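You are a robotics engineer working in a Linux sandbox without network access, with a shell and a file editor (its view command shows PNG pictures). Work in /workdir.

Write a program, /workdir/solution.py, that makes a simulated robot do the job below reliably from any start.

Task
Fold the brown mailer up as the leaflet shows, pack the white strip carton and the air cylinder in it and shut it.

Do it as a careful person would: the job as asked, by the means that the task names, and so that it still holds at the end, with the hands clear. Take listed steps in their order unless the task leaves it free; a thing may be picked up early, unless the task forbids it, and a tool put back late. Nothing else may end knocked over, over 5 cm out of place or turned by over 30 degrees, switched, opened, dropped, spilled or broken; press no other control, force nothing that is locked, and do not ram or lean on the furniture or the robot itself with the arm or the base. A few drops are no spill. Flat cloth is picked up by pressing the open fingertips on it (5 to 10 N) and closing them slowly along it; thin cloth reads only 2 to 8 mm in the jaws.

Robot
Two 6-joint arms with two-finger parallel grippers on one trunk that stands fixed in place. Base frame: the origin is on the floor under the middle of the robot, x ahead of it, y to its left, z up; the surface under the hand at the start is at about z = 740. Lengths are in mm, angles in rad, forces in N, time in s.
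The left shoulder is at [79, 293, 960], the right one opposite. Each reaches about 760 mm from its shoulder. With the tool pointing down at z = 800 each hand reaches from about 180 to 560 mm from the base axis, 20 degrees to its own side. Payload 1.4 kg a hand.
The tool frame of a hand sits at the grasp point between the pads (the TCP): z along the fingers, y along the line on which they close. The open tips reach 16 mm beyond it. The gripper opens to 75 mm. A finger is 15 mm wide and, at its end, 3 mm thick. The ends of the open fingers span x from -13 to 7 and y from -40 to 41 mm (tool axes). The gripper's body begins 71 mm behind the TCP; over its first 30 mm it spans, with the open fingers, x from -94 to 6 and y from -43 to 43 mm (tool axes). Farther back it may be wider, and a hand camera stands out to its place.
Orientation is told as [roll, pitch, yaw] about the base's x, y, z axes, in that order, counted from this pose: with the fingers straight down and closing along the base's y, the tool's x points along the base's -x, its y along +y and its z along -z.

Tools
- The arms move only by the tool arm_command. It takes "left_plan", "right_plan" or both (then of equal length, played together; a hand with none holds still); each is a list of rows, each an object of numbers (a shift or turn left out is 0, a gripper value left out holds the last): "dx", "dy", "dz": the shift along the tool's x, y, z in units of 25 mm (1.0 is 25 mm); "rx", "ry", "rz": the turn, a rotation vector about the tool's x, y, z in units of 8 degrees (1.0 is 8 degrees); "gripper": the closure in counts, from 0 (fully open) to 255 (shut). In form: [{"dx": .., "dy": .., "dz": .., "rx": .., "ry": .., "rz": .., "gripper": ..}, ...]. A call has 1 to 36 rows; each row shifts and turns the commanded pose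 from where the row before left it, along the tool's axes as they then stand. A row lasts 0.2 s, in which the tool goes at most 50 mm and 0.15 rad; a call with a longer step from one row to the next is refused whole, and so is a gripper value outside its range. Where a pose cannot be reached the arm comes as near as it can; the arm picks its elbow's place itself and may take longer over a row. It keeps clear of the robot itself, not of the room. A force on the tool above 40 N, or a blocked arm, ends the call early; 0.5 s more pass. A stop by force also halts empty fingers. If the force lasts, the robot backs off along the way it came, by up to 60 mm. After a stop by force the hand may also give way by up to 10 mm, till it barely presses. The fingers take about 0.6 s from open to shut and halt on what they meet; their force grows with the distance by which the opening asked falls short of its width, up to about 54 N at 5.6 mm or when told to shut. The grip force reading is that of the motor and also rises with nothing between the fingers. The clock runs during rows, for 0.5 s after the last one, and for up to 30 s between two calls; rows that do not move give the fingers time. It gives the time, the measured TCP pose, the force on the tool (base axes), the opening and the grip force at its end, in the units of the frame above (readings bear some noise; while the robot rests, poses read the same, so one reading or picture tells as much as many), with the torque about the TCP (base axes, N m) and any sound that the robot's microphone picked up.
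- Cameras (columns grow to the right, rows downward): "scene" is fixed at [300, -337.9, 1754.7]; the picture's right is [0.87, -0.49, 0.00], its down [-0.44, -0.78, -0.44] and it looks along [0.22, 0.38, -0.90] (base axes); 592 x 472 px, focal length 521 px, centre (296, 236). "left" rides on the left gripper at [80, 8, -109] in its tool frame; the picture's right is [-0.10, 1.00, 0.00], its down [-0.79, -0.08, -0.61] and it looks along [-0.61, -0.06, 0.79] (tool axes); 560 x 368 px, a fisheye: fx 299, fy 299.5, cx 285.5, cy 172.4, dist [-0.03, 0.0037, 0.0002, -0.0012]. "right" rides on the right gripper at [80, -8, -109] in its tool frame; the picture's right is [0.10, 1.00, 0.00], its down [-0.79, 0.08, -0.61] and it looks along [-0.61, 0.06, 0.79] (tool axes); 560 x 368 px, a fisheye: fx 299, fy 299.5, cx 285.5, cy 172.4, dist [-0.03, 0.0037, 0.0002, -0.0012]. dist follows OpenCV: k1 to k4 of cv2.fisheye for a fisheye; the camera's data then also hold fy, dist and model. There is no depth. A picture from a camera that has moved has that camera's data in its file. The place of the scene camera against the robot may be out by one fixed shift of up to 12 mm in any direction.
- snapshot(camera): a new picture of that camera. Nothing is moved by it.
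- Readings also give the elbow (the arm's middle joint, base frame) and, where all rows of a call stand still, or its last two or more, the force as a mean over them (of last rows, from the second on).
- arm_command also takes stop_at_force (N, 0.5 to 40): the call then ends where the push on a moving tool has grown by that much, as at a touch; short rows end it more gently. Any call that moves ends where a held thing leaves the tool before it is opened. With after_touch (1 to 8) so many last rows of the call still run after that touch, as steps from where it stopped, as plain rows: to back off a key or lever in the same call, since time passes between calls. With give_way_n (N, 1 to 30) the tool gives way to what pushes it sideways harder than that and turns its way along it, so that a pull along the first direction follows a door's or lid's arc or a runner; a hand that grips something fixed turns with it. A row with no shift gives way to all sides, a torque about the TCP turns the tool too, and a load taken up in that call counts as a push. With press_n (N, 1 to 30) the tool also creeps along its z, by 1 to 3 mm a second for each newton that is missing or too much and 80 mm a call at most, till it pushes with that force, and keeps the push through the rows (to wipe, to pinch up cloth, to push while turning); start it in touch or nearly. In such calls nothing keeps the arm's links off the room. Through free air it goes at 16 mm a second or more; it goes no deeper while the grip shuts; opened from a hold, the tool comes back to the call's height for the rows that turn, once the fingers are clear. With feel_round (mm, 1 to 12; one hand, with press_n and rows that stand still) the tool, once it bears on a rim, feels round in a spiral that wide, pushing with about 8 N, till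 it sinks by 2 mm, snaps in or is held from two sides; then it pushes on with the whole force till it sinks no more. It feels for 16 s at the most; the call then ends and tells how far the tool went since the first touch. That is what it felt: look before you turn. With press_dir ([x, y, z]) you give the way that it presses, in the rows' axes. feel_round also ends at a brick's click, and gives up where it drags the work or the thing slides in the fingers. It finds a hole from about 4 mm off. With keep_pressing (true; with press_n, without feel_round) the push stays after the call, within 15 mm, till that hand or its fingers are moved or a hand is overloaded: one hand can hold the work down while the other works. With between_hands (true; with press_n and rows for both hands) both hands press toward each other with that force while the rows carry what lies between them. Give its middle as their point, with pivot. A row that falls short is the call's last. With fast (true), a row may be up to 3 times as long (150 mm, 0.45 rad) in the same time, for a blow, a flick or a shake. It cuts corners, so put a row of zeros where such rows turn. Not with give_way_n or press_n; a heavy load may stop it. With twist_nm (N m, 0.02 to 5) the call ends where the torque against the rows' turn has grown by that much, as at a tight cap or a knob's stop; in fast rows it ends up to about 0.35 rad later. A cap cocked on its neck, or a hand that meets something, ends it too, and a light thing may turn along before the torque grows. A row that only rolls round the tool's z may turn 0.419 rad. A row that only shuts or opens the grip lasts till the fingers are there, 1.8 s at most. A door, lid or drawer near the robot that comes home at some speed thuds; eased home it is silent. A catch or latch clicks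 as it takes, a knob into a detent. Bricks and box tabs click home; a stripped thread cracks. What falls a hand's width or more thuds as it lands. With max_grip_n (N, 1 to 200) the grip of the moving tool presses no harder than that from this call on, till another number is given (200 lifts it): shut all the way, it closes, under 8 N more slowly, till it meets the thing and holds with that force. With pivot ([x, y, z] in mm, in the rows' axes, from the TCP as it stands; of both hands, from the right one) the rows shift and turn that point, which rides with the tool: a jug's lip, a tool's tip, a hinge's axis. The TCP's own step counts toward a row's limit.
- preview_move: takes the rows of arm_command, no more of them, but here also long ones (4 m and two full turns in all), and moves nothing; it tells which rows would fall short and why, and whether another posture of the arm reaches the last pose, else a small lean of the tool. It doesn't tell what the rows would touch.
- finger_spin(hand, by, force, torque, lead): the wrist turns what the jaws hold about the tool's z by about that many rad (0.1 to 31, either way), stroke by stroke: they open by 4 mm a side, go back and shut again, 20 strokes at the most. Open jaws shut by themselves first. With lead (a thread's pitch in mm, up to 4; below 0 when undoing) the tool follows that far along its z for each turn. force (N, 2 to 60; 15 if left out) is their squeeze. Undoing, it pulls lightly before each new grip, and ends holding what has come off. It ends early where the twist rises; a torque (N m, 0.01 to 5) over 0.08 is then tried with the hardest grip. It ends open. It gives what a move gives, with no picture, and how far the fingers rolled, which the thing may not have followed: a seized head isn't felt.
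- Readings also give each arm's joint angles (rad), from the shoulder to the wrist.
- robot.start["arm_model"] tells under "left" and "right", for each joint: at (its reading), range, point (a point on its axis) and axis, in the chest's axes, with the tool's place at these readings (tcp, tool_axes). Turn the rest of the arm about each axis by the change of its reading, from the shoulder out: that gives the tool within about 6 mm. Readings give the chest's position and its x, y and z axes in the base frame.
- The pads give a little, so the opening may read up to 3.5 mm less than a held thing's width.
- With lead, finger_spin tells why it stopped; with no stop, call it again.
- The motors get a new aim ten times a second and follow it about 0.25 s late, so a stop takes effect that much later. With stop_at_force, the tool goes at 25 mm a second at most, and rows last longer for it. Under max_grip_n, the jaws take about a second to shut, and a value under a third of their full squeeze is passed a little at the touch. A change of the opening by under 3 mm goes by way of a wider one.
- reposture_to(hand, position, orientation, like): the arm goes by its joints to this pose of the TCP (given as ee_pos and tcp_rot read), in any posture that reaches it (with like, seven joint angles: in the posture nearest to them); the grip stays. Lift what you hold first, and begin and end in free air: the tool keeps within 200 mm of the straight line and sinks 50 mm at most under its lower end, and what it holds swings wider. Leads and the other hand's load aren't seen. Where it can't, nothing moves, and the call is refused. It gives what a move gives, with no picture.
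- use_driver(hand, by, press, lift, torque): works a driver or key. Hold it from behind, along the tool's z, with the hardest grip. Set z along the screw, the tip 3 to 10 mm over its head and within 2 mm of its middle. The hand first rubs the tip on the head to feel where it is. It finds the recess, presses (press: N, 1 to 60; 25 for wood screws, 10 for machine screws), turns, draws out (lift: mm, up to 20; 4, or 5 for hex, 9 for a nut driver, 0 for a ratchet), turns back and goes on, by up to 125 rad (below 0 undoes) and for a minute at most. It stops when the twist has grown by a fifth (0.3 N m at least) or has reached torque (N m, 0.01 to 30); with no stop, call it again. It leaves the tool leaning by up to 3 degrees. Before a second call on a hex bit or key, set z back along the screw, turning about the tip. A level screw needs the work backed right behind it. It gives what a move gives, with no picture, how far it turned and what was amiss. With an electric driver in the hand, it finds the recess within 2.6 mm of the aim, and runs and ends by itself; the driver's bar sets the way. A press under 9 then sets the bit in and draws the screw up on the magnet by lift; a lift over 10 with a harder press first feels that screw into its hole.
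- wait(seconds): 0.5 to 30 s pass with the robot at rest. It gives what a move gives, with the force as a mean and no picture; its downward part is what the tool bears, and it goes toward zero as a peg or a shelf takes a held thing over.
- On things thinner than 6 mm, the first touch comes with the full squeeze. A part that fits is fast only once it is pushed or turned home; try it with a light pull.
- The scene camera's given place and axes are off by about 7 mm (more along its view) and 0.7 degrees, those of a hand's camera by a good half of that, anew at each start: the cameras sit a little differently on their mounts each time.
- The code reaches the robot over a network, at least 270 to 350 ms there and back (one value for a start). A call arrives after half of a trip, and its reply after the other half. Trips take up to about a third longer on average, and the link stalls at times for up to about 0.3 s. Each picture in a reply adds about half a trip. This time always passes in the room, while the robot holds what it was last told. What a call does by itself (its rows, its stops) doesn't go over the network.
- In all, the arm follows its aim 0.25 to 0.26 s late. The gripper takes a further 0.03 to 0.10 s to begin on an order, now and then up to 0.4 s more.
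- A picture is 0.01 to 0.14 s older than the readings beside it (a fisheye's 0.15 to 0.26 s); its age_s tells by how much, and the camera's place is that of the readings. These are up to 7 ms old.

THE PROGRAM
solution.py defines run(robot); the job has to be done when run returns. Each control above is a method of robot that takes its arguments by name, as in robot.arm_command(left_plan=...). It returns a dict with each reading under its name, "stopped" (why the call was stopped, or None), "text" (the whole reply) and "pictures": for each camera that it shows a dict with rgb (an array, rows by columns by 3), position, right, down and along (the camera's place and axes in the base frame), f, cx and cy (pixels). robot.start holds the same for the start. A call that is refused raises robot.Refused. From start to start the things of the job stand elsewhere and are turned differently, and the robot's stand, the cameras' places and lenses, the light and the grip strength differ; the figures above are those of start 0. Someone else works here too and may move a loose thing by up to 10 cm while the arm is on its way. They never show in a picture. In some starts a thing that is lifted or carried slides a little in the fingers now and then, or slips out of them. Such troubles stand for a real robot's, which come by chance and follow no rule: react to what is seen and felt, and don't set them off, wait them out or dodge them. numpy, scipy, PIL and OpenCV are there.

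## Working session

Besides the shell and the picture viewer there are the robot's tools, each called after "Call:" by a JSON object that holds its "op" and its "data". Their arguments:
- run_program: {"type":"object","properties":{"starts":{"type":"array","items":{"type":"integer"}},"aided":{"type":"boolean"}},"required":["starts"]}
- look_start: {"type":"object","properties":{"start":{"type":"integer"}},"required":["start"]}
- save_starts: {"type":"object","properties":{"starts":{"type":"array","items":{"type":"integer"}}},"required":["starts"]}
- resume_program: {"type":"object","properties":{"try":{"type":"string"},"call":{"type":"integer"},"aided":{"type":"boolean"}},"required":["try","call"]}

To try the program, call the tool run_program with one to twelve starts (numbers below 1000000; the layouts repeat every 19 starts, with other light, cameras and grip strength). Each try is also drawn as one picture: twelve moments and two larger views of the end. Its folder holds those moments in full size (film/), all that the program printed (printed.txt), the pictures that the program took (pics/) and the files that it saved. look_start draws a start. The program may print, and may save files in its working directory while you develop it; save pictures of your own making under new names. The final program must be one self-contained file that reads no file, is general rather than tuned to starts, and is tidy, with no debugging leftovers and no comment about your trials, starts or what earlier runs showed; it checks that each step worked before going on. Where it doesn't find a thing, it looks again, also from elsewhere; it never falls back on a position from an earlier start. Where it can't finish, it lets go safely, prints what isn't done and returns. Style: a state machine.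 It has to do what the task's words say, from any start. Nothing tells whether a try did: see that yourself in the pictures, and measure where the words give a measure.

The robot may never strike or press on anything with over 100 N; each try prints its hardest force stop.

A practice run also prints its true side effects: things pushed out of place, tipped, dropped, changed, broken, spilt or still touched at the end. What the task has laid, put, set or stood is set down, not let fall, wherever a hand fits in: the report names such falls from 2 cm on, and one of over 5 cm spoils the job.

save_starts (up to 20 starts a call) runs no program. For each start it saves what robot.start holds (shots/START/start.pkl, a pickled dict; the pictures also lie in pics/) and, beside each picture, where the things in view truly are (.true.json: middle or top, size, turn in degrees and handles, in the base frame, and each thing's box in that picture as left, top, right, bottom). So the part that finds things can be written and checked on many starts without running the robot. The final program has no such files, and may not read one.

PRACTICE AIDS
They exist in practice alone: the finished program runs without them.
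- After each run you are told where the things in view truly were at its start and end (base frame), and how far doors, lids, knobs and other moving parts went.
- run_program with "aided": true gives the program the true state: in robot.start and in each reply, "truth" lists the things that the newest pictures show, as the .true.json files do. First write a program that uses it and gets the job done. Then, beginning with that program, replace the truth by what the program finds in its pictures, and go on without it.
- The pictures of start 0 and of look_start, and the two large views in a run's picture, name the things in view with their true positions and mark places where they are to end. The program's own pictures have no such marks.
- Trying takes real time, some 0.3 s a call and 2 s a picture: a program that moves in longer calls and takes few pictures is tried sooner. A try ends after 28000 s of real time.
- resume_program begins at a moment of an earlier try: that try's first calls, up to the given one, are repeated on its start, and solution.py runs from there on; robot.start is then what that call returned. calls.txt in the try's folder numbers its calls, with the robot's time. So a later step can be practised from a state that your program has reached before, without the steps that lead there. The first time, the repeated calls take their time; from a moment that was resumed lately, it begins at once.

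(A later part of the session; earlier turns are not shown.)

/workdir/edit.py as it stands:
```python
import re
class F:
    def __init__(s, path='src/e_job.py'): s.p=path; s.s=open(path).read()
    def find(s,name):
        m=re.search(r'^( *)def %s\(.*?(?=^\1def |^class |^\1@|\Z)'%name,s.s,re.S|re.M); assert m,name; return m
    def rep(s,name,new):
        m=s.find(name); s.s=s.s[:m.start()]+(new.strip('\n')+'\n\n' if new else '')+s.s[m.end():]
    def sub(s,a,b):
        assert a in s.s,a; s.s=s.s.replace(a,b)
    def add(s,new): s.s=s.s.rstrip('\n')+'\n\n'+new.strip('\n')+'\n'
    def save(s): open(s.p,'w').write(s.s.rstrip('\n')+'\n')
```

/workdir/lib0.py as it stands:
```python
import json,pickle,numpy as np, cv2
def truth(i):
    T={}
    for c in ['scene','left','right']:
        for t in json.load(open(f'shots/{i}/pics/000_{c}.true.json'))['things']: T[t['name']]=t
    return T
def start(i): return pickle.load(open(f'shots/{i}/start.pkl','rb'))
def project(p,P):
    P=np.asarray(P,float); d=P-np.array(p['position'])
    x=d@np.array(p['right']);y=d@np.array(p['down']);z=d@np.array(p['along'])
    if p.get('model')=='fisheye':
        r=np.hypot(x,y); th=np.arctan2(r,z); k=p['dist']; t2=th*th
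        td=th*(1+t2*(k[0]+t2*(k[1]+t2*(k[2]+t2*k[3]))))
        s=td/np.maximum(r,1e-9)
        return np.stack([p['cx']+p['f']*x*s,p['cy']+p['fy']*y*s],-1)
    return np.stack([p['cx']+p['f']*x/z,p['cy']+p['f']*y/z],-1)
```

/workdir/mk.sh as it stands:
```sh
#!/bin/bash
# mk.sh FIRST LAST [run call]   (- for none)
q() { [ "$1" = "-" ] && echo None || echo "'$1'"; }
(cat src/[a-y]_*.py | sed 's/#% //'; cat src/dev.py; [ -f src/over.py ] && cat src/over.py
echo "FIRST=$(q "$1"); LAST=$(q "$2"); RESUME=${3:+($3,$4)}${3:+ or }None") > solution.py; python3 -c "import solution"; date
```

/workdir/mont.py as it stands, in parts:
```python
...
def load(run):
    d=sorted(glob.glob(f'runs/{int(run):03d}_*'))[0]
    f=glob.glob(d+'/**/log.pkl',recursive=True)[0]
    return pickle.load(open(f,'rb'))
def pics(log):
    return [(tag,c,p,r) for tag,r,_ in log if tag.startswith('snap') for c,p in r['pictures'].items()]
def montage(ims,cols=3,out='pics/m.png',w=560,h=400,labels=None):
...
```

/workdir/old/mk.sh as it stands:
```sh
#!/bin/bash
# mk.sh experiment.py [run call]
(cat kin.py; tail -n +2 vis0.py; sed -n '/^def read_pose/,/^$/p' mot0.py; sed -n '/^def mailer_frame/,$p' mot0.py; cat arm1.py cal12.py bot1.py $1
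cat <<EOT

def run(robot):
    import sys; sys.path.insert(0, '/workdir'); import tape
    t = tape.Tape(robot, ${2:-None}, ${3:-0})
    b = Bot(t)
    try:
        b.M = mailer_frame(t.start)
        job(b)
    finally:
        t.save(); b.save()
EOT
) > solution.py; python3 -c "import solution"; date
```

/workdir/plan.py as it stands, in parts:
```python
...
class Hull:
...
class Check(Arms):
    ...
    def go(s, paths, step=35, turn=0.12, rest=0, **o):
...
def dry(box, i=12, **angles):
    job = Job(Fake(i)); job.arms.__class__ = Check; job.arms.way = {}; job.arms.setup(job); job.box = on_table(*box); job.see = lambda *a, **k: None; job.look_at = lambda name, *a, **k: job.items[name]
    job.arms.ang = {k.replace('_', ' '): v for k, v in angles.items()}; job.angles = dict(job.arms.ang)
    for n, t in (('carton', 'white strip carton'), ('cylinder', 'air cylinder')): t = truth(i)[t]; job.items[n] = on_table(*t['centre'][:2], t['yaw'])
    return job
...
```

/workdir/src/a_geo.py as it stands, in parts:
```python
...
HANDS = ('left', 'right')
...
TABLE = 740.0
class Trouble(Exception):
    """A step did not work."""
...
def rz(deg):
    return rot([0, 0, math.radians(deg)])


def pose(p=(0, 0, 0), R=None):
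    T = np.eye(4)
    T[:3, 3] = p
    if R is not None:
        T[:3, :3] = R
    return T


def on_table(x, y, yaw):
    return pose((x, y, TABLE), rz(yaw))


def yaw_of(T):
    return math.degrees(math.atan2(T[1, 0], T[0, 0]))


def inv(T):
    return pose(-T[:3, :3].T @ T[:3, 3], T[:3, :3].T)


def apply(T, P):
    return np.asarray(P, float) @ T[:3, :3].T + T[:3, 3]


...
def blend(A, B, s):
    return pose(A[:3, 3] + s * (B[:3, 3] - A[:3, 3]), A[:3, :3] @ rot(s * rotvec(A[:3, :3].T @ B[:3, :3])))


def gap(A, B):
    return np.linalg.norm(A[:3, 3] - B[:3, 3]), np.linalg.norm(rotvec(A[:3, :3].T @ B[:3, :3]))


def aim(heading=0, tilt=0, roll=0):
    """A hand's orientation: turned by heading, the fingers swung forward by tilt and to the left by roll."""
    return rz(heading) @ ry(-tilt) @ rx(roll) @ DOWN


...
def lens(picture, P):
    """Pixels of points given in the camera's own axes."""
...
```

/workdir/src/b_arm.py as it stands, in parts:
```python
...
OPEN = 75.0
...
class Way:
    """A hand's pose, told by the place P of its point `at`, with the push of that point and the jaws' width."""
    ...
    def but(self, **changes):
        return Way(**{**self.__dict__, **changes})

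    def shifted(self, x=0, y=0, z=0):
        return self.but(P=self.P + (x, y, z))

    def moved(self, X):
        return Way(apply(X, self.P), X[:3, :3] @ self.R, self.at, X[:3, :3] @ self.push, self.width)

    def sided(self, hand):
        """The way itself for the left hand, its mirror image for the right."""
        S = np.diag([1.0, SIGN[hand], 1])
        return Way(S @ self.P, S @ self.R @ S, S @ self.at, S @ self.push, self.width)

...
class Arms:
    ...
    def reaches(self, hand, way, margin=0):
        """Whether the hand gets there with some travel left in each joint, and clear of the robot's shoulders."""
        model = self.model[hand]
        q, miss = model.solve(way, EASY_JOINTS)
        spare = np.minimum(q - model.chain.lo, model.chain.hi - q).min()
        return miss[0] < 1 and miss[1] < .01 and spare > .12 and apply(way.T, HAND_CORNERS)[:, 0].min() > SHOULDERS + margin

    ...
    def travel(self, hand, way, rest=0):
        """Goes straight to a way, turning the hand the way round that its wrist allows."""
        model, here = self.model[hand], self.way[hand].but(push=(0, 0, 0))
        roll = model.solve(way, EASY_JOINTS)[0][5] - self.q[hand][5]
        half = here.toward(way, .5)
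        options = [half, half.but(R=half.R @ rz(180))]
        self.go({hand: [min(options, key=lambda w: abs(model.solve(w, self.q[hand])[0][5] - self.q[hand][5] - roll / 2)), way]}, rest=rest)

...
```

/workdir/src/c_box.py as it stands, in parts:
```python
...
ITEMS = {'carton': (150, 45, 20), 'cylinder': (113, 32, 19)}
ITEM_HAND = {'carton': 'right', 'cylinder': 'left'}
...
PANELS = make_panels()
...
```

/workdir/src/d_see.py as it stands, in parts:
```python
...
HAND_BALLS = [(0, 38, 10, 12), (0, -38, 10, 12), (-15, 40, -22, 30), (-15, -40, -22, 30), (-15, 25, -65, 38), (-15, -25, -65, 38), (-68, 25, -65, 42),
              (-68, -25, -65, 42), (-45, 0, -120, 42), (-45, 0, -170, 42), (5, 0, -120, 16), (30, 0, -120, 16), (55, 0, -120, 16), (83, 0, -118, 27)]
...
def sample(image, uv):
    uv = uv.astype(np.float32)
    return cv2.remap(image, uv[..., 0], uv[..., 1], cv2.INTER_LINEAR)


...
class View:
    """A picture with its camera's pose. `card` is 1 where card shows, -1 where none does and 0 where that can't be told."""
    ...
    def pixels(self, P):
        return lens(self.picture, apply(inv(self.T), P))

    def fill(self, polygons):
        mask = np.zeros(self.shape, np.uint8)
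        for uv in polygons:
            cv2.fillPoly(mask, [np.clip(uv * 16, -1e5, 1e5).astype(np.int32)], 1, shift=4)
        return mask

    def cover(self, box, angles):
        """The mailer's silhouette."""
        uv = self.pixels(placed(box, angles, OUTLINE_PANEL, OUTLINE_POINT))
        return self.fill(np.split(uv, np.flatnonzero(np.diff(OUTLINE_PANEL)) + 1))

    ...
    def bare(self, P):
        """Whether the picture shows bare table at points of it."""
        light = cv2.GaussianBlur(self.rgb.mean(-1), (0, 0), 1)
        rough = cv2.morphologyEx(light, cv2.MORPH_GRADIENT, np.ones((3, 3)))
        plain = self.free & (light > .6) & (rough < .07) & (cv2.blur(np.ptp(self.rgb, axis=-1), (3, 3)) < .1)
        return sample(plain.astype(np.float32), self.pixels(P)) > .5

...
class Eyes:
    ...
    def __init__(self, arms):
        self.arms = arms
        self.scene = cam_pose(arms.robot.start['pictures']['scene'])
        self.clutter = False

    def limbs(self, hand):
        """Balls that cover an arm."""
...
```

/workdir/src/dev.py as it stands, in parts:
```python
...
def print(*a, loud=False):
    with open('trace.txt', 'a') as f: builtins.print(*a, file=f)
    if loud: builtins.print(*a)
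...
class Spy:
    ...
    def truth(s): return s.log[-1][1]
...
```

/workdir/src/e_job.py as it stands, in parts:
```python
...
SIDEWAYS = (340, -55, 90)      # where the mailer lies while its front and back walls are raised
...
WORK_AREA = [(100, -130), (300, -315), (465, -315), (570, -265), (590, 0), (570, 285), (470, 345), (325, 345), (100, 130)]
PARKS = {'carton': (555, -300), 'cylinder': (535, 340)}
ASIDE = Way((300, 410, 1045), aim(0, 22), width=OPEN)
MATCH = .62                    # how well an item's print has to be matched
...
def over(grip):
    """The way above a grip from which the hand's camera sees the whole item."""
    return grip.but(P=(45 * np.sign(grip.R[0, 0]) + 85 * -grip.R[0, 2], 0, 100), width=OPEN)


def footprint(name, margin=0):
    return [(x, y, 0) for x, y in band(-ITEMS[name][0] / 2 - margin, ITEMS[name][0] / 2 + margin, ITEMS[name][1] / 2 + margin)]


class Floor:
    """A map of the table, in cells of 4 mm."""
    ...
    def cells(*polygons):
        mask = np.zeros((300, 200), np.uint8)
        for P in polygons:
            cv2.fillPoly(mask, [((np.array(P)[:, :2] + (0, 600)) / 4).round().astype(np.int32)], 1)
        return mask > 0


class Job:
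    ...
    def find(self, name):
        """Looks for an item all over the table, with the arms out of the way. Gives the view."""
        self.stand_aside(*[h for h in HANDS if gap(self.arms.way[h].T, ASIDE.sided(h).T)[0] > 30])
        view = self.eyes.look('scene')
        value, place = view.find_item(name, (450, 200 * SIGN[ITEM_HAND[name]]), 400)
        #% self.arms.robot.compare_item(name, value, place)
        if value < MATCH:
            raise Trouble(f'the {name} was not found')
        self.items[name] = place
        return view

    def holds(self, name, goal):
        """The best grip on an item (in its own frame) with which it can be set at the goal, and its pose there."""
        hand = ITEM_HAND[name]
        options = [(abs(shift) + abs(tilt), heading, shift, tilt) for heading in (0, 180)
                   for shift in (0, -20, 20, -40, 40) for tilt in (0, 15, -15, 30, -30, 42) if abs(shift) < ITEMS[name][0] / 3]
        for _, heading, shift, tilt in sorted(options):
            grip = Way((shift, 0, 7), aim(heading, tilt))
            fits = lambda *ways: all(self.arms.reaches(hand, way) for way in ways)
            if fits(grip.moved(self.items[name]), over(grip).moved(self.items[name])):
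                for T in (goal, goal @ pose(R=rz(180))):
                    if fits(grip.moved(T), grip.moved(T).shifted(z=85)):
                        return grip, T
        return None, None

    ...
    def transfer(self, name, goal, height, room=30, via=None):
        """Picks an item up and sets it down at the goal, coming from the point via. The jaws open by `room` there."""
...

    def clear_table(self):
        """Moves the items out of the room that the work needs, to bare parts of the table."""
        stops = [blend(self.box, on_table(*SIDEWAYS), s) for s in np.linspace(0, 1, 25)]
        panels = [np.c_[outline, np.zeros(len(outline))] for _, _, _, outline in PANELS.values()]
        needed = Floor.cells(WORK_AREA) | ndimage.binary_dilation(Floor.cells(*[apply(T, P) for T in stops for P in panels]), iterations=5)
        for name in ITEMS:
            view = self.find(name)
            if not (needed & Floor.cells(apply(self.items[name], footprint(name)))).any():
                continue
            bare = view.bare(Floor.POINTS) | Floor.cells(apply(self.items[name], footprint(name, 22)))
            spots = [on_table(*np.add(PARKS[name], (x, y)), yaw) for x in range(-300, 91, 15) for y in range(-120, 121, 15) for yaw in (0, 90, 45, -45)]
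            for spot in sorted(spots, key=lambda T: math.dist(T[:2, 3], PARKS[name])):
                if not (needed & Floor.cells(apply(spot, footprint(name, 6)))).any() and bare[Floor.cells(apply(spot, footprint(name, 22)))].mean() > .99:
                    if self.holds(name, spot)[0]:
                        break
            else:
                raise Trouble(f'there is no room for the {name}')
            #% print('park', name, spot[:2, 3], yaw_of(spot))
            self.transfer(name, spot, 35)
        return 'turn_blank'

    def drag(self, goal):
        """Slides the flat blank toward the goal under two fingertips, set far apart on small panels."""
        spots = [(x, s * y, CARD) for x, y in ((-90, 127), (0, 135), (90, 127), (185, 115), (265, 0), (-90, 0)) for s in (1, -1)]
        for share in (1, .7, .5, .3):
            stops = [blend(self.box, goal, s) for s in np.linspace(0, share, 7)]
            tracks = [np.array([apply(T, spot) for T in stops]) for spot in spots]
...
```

View /workdir/pics/m.png

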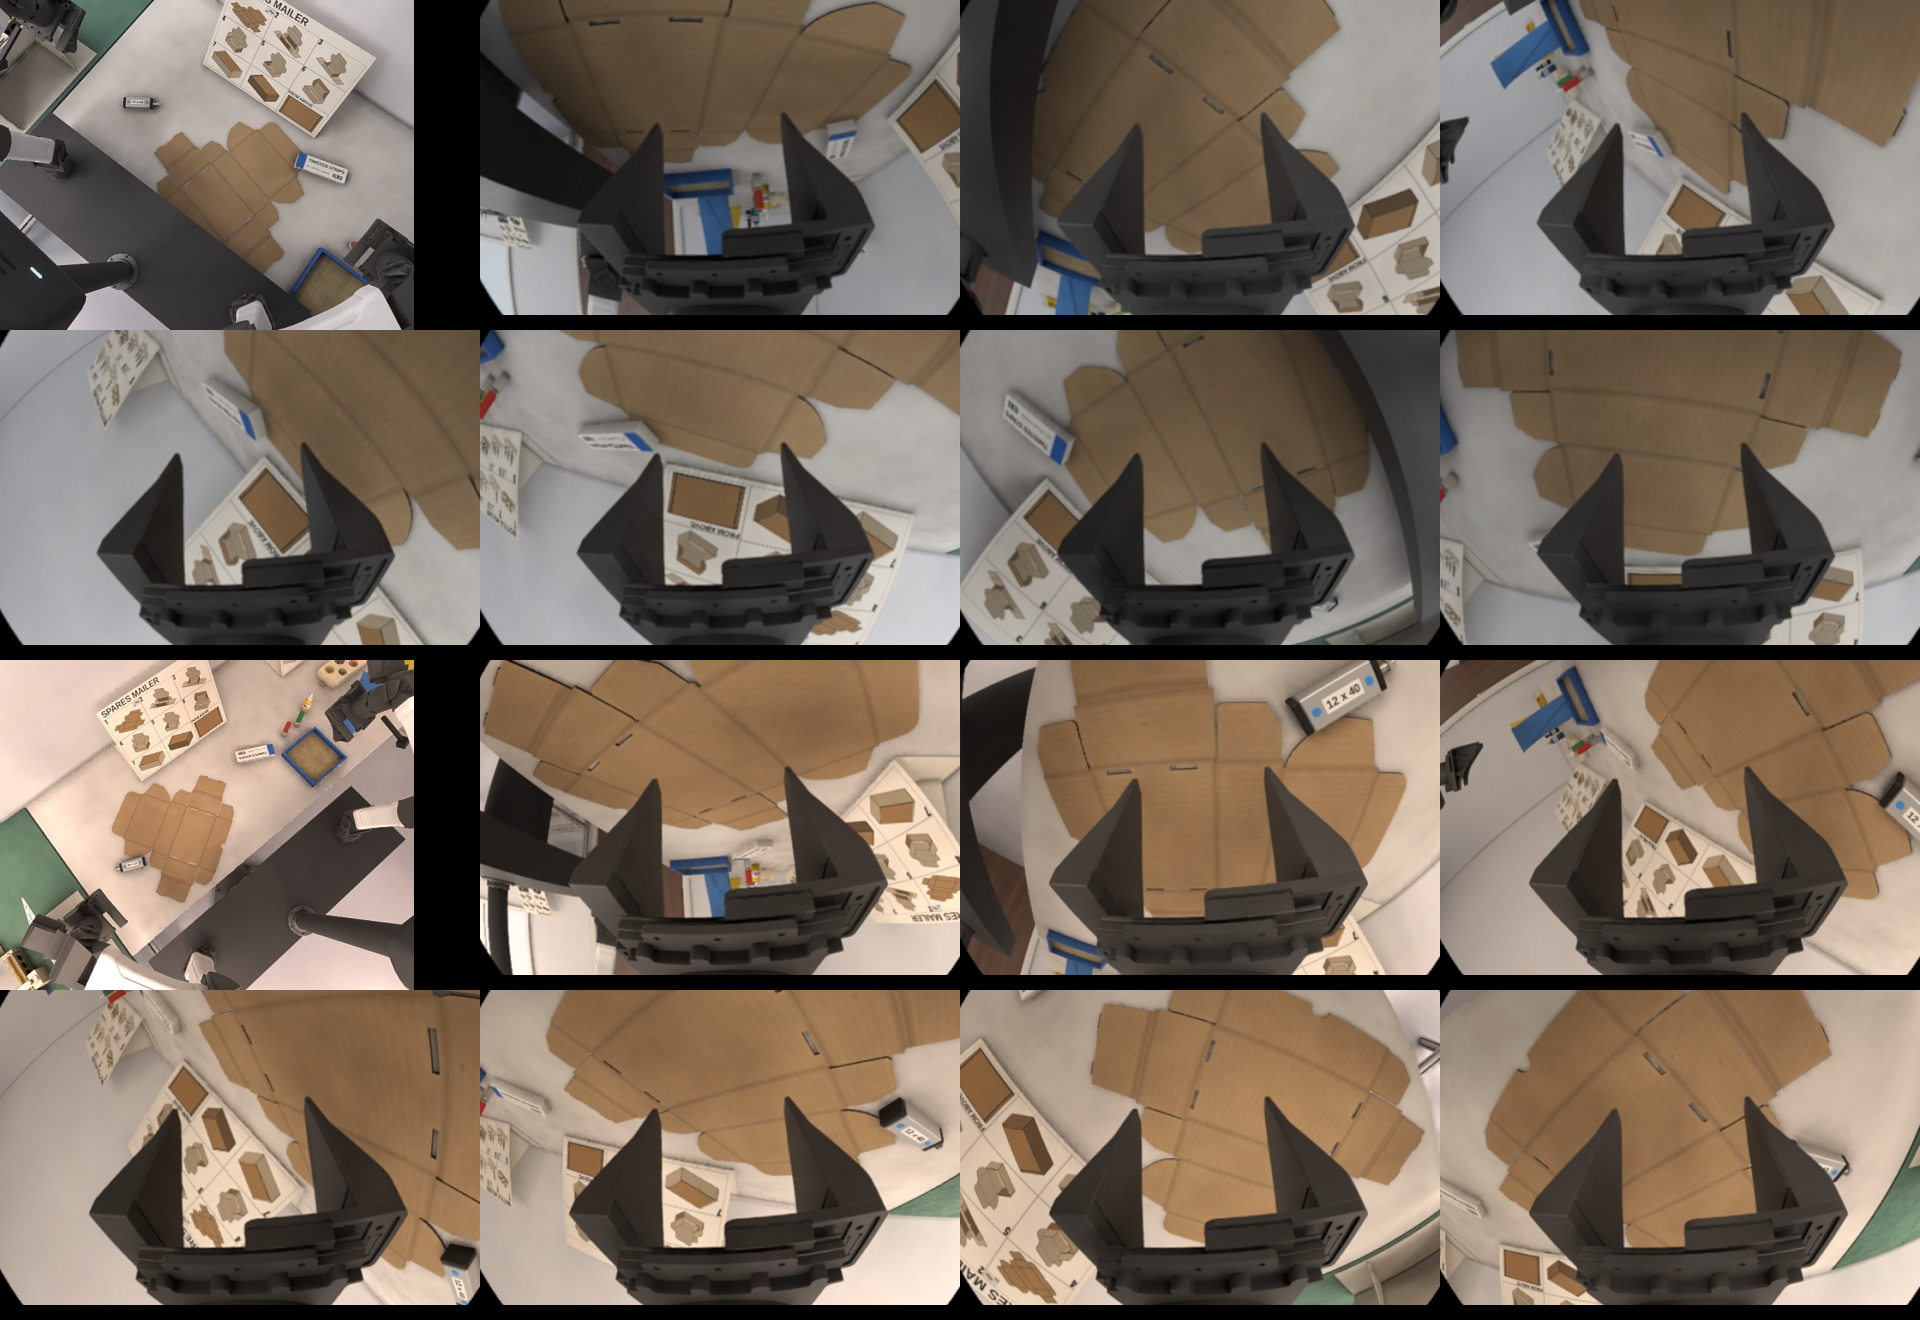

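```bash
cd /workdir; python3 - <<'E'
from edit import F
f=F()
f.sub("""        self.stand_aside(*[h for h in HANDS if gap(self.arms.way[h].T, ASIDE.sided(h).T)[0] > 30])
""","""        self.stand_aside()
""")
f.rep('stand_aside','''
    def stand_aside(self):
        """Takes the hands straight up and then out of the scene camera's view of the table."""
        for h in HANDS:
            way = self.arms.way[h].but(push=(0, 0, 0))
            if gap(way.T, ASIDE.sided(h).T)[0] > 30:
                self.arms.go({h: [way.but(P=(*way.P[:2], min(way.P[2] + 110, ASIDE.P[2])))]})
                self.arms.travel(h, ASIDE.sided(h))
''')
f.sub("self.stand_aside(*HANDS)","self.stand_aside()")
f.save()
E
cat > p6.py <<'E'
from plan import *
import time
from mont import *
ims=[]
for d in sorted(glob.glob('runs/%03d_*'%int(sys.argv[1]))):
    i=int(d.split('start')[1]); log=pickle.load(open(d+'/log.pkl','rb')); ck=pickle.load(open(d+'/ck_34.pkl','rb'))
    j=dry((0,0,0),i%19); j.box=ck['job']['box']; j.eyes.scene=ck['eyes']['scene']; print('START',i)
    j.arms.quiet=True; j.stand_aside(); j.arms.quiet=False
    v=View(pics(log)[0][2],j.eyes.scene,[]); j.eyes.look=lambda c:v
    tr=j.transfer; moved=[]
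    def T(name,*a): j.arms.fake_width={ITEM_HAND[name]:ITEMS[name][1]}; moved.append((name,a[0])); print(name,j.items[name][:2,3],'->',a[0][:2,3],yaw_of(a[0])); tr(name,*a)
    j.transfer=T; t=time.time()
    try: j.clear_table()
    except Trouble as e: print('TROUBLE',e)
    im=(sample(v.rgb,v.pixels(Floor.POINTS))*170).clip(0,255).astype(np.uint8); im[v.bare(Floor.POINTS),1]=230
    for n,P in moved: im[Floor.cells(apply(P,footprint(n)))]=(255,0,0)
    ims.append(np.ascontiguousarray(im.transpose(1,0,2)[::-1,::-1]))
montage(ims,3,w=600,h=400)
E
python3 p6.py 52
```

```text
START 0
carton [ 621.4 -298.9] -> [ 585. -300.] 45.0
 4  11.1 pick:9       r-obs=17(tip+/leaflet)
 5  13.8 pick:18      r-obs=-12(finger+/leaflet2)
 6  15.5 pick:19      r-obs=4(body/leaflet2)
 7  16.8 transfer:4   r-obs=7(yawmotor/leaflet)
 8  20.9 transfer:5   r-obs=11(cam/gauges)
 9  22.2 transfer:6   r-obs=-8(cam/gauges)
10  23.7 transfer:7   r-obs=-18(cam/gauges)
11  25.2 transfer:8   r-obs=-18(cam/gauges)
12  27.3 transfer:9   r-obs=-7(cam/gauges)
START 11
cylinder [458.2 250.1] -> [580. 340.] 0.0
START 12
carton [ 498.6 -340.2] -> [ 570. -315.] 45.0
 5  13.0 pick:18      r-obs=-16(finger-/gauges)
 6  14.7 pick:19      r-obs=2(finger-/gauges)
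 7  16.0 transfer:4   r-obs=8(finger-/gauges)
10  22.1 transfer:7   r-obs=12(cam/gauges)
11  23.6 transfer:8   r-obs=12(cam/gauges)
13  27.4 stand_asi:5  MISS right (1, 5) r-q4=0.03
14  30.3 stand_asi:6  r-q4=0.03 r-jump=0.31
cylinder [407.6 305. ] -> [535. 355.] -45.0
23  50.8 transfer:9   l-q4=0.13
START 14
cylinder [420.8 353.4] -> [535. 355.] -45.0
 4  10.5 pick:9       l-obs=14(finger+/board)
12  26.3 transfer:9   l-q4=0.13
START 15
carton [ 492.2 -312.2] -> [ 555. -375.] 0.0
 4   9.1 pick:9       r-obs=12(tip-/gauges)
 5  11.6 pick:18      r-obs=13(tip-/gauges)
 6  13.3 pick:19      r-obs=13(cam/gauges)
 7  14.6 transfer:4   r-obs=16(finger+/tray)
 8  17.5 transfer:5   r-obs=5(finger-/gauges)
 9  18.8 transfer:6   r-obs=-2(finger-/gauges)
10  20.3 transfer:7   r-obs=-10(body/gauges)
11  21.8 transfer:8   r-obs=-14(finger-/gauges)
12  23.9 transfer:9   r-obs=-10(finger-/gauges)
13  25.6 stand_asi:5  MISS right (0, 1) r-q4=0.03
14  28.1 stand_asi:6  r-q4=0.03 r-jump=0.45
cylinder [444.4 307.4] -> [535. 370.] 0.0
START 4
carton [ 515.6 -275.1] -> [ 555. -330.] 45.0
 5  14.8 pick:18      r-obs=16(finger-/tray)
10  25.1 transfer:7   r-obs=13(cam/gauges)
11  26.6 transfer:8   r-obs=13(cam/gauges)
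13  30.4 stand_asi:5  MISS right (0, 3) r-q4=0.03
14  33.3 stand_asi:6  r-q4=0.03
cylinder [357.6 290.3] -> [535. 355.] -45.0
19  43.8 transfer:5   l-jump=0.32
23  50.2 transfer:9   l-q4=0.13
```

View /workdir/pics/m.png

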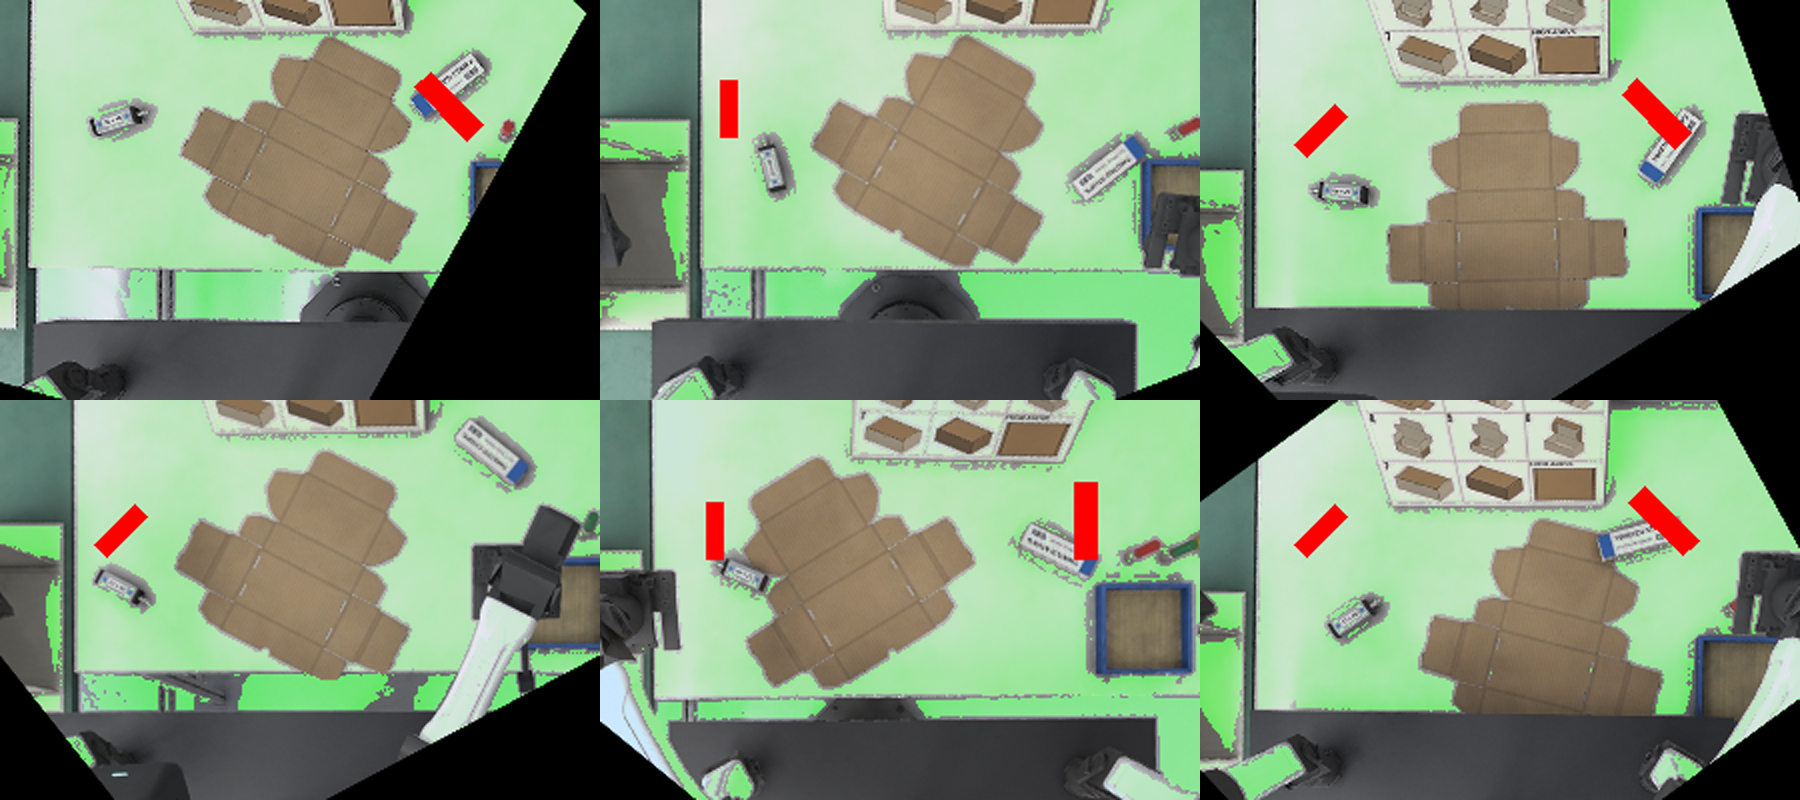

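```bash
cd /workdir; python3 - <<'E'
from edit import F
f=F('src/d_see.py')
f.rep('bare','''
    def bare(self):
        """Where the picture shows bare table."""
        light = cv2.GaussianBlur(self.rgb.mean(-1), (0, 0), 1)
        rough = cv2.morphologyEx(light, cv2.MORPH_GRADIENT, np.ones((3, 3)))
        return ndimage.median_filter(self.free & (light > .6) & (rough < .07) & (cv2.blur(np.ptp(self.rgb, axis=-1), (3, 3)) < .12), 3)
''')
f.sub("""        self.clutter = False

""","""        self.clutter = self.room = False

    def clear(self, P):
        \"\"\"Whether the scene camera has seen past these points to the table, or to the flat things of the job.\"\"\"
        return sample(np.float32(self.room), lens(self.arms.robot.start['pictures']['scene'], apply(inv(self.scene), P))[None])[0] > .5

    def risk(self, way):
        \"\"\"How much of a hand would be low over the table where something may stand.\"\"\"
        P = apply(way.T, [np.add(ball[:3], ball[3] * d) for ball in HAND_BALLS for d in np.vstack([np.eye(3), -np.eye(3)])])
        return (np.clip(TABLE + 110 - P[:, 2], 0, 50) / 50) @ ~self.clear(P)

""")
f.save()
f=F()
f.sub("ASIDE = Way((300, 410, 1045), aim(0, 22), width=OPEN)","ASIDE = {'left': Way((300, 410, 1045), aim(0, 22), width=OPEN), 'right': Way((230, -540, 1045), aim(-40, 22), width=OPEN)}")
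f.sub("ASIDE.sided(h)","ASIDE[h]"); f.sub("ASIDE.P[2]","ASIDE[h].P[2]")
f.sub("""        self.items[name] = place
        return view
""","""        self.items[name] = place
        flat = view.cover(self.box, self.angles) | view.fill([view.pixels(apply(place, footprint(name, 22)))])
        self.eyes.room |= view.bare() | ndimage.binary_dilation(flat, iterations=4)
""")
f.sub("with the arms out of the way. Gives the view.","with the arms out of the way.")
f.rep('holds','''
    def holds(self, name, goal):
        """The best grip on an item (in its own frame) with which it can be set at the goal, and its pose there."""
        hand, place = ITEM_HAND[name], self.items[name]
        grips = [(abs(shift) + abs(tilt), Way((shift, 0, 7), aim(heading, tilt))) for heading in (0, 180)
                 for shift in (0, -20, 20, -40, 40) for tilt in (0, 15, -15, 30, -30, 42) if abs(shift) < ITEMS[name][0] / 3]
        options = [(cost + 15 * (self.eyes.risk(grip.moved(place)) + self.eyes.risk(grip.moved(T))), grip, T)
                   for cost, grip in grips for T in (goal, goal @ pose(R=rz(180)))]
        for _, grip, T in sorted(options, key=lambda option: option[0]):
            if all(self.arms.reaches(hand, way) for way in (grip.moved(place), over(grip).moved(place), grip.moved(T), grip.moved(T).shifted(z=85))):
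                return grip, T
        return None, None
''')
f.rep('clear_table','''
    def clear_table(self):
        """Moves the items out of the room that the work needs, to bare parts of the table."""
        stops = [blend(self.box, on_table(*SIDEWAYS), s) for s in np.linspace(0, 1, 25)]
        panels = [np.c_[outline, np.zeros(len(outline))] for _, _, _, outline in PANELS.values()]
        needed = Floor.cells(WORK_AREA) | ndimage.binary_dilation(Floor.cells(*[apply(T, P) for T in stops for P in panels]), iterations=5)
        for name in ITEMS:
            self.find(name)
        for name in ITEMS:
            if (needed & Floor.cells(apply(self.items[name], footprint(name)))).any():
                self.transfer(name, self.parking(name, needed), 35)
        return 'turn_blank'

    def parking(self, name, needed):
        """A place for an item outside the needed cells, from which its hand can easily take it again."""
        hand, options = ITEM_HAND[name], []
        for x, y, yaw in itertools.product(range(-300, 91, 15), range(-90, 91, 15), (0, 25, -25, 50, -50, 90)):
            spot = on_table(*np.add(PARKS[name], (x, y)), yaw)
            if not (needed & Floor.cells(apply(spot, footprint(name, 6)))).any() and self.eyes.clear(Floor.POINTS[Floor.cells(apply(spot, footprint(name, 20)))]).mean() > .99:
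                options.append((math.hypot(x, y) + abs(yaw) / 2 + 15 * self.eyes.risk(Way((0, 0, 7), aim(0, 20)).moved(spot)), spot))
        for _, spot in sorted(options, key=lambda option: option[0]):
            if any(self.arms.reaches(hand, Way((0, 0, 7), aim(0, tilt)).moved(spot)) for tilt in (0, 15, 30)):
                #% print('park', name, spot[:2, 3], yaw_of(spot))
                return spot
        raise Trouble(f'there is no room for the {name}')
''')
f.save()
s=open('p6.py').read().replace("im[v.bare(Floor.POINTS),1]=230","im[sample(np.float32(j.eyes.room),v.pixels(Floor.POINTS))>.5,1]=230").replace("tr(name,*a)","g,_=j.holds(name,a[0]); print(' grip',g and (g.P,g.R[:,2],j.eyes.risk(g.moved(j.items[name])),j.eyes.risk(g.moved(_)))); tr(name,*a)")
s=s.replace("j.transfer=T;","j.transfer=T; j.arms.obs=OBS[2:3]+[(Hull(cyl((*t['centre'][:2],740),(*t['centre'][:2],825),12),n[:5]),np.eye(4)) for n,t in truth(i%19).items() if 'gauge' in n];")
open('p6.py','w').write(s)
E
time python3 p6.py 52
```

```text
START 0
carton [ 621.4 -298.9] -> [ 585. -330.] 0.0
 grip (array([-20.,   0.,   7.]), array([ 0.3,  0. , -1. ]), np.float64(0.0), np.float64(0.0))
 4  12.7 pick:9       r-jump=0.33
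 5  15.2 pick:18      MISS right (0, 1) r-q4=0.17
11  25.0 transfer:8   r-obs=4(finger-/red p)
12  27.1 transfer:9   r-obs=5(finger-/red p)
START 11
cylinder [458.2 250.1] -> [580. 310.] -50.0
 grip (array([0., 0., 7.]), array([ 0.3,  0. , -1. ]), np.float64(0.0), np.float64(1.0582903365588345))
START 12
carton [ 498.6 -340.2] -> [ 555. -315.] 25.0
 grip (array([0., 0., 7.]), array([ 0.3,  0. , -1. ]), np.float64(0.0), np.float64(0.0))
cylinder [407.6 305. ] -> [535. 340.] -25.0
 grip (array([0., 0., 7.]), array([ 0.3,  0. , -1. ]), np.float64(0.0), np.float64(0.0))
START 14
cylinder [420.8 353.4] -> [535. 340.] -25.0
 grip (array([0., 0., 7.]), array([-0.3,  0. , -1. ]), np.float64(1.3186421878304215), np.float64(0.4582751326517973))
START 15
carton [ 492.2 -312.2] -> [ 555. -315.] 25.0
 grip (array([0., 0., 7.]), array([ 0.3,  0. , -1. ]), np.float64(0.4490373131305887), np.float64(0.0))
cylinder [444.4 307.4] -> [535. 370.] 0.0
 grip (array([0., 0., 7.]), array([-0.3,  0. , -1. ]), np.float64(0.0), np.float64(0.0))
START 4
carton [ 515.6 -275.1] -> [ 555. -315.] 25.0
 grip (array([0., 0., 7.]), array([ 0.3,  0. , -1. ]), np.float64(0.0), np.float64(0.0))
cylinder [357.6 290.3] -> [535. 340.] -25.0
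 grip (array([0., 0., 7.]), array([ 0.3,  0. , -1. ]), np.float64(0.0), np.float64(0.0))
13  32.2 pick:9       l-obs=10(cam/board)
real	0m59.843s
user	0m59.536s
sys	0m1.372s
```

```bash
cd /workdir; python3 - <<'E'
from edit import F
f=F('src/d_see.py')
f.sub("        self.clutter = self.room = False\n","        self.clutter = self.room = False\n        self.wide = None\n")
f.rep('clear','''
    def note_room(self, room):
        """Adds pixels of the scene camera that show the table, or the flat things of the job."""
        self.room = self.room | room
        self.wide = cv2.distanceTransform(np.uint8(self.room), cv2.DIST_L2, 3)

    def clear(self, P, margin=0):
        """Whether the scene camera has seen past these points, and so many pixels round them."""
        return sample(self.wide, lens(self.arms.robot.start['pictures']['scene'], apply(inv(self.scene), P))[None])[0] > margin + .5
''')
f.sub("~self.clear(P)","~self.clear(P, 5)")
f.save()
f=F()
f.sub("self.eyes.room |= view.bare() | ndimage.binary_dilation(flat, iterations=4)","self.eyes.note_room(view.bare() | ndimage.binary_dilation(flat, iterations=4))")
f.save()
E
python3 p6.py 52 | grep -v grip | head -8; ./mk.sh - wings
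```

```text
START 0
carton [ 621.4 -298.9] -> [ 585. -330.] 0.0
 4  12.7 pick:9       r-jump=0.33
 5  15.2 pick:18      MISS right (0, 1) r-q4=0.17
11  25.0 transfer:8   r-obs=4(finger-/red p)
12  27.1 transfer:9   r-obs=5(finger-/red p)
START 11
cylinder [458.2 250.1] -> [580. 310.] -50.0
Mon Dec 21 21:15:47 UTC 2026
```

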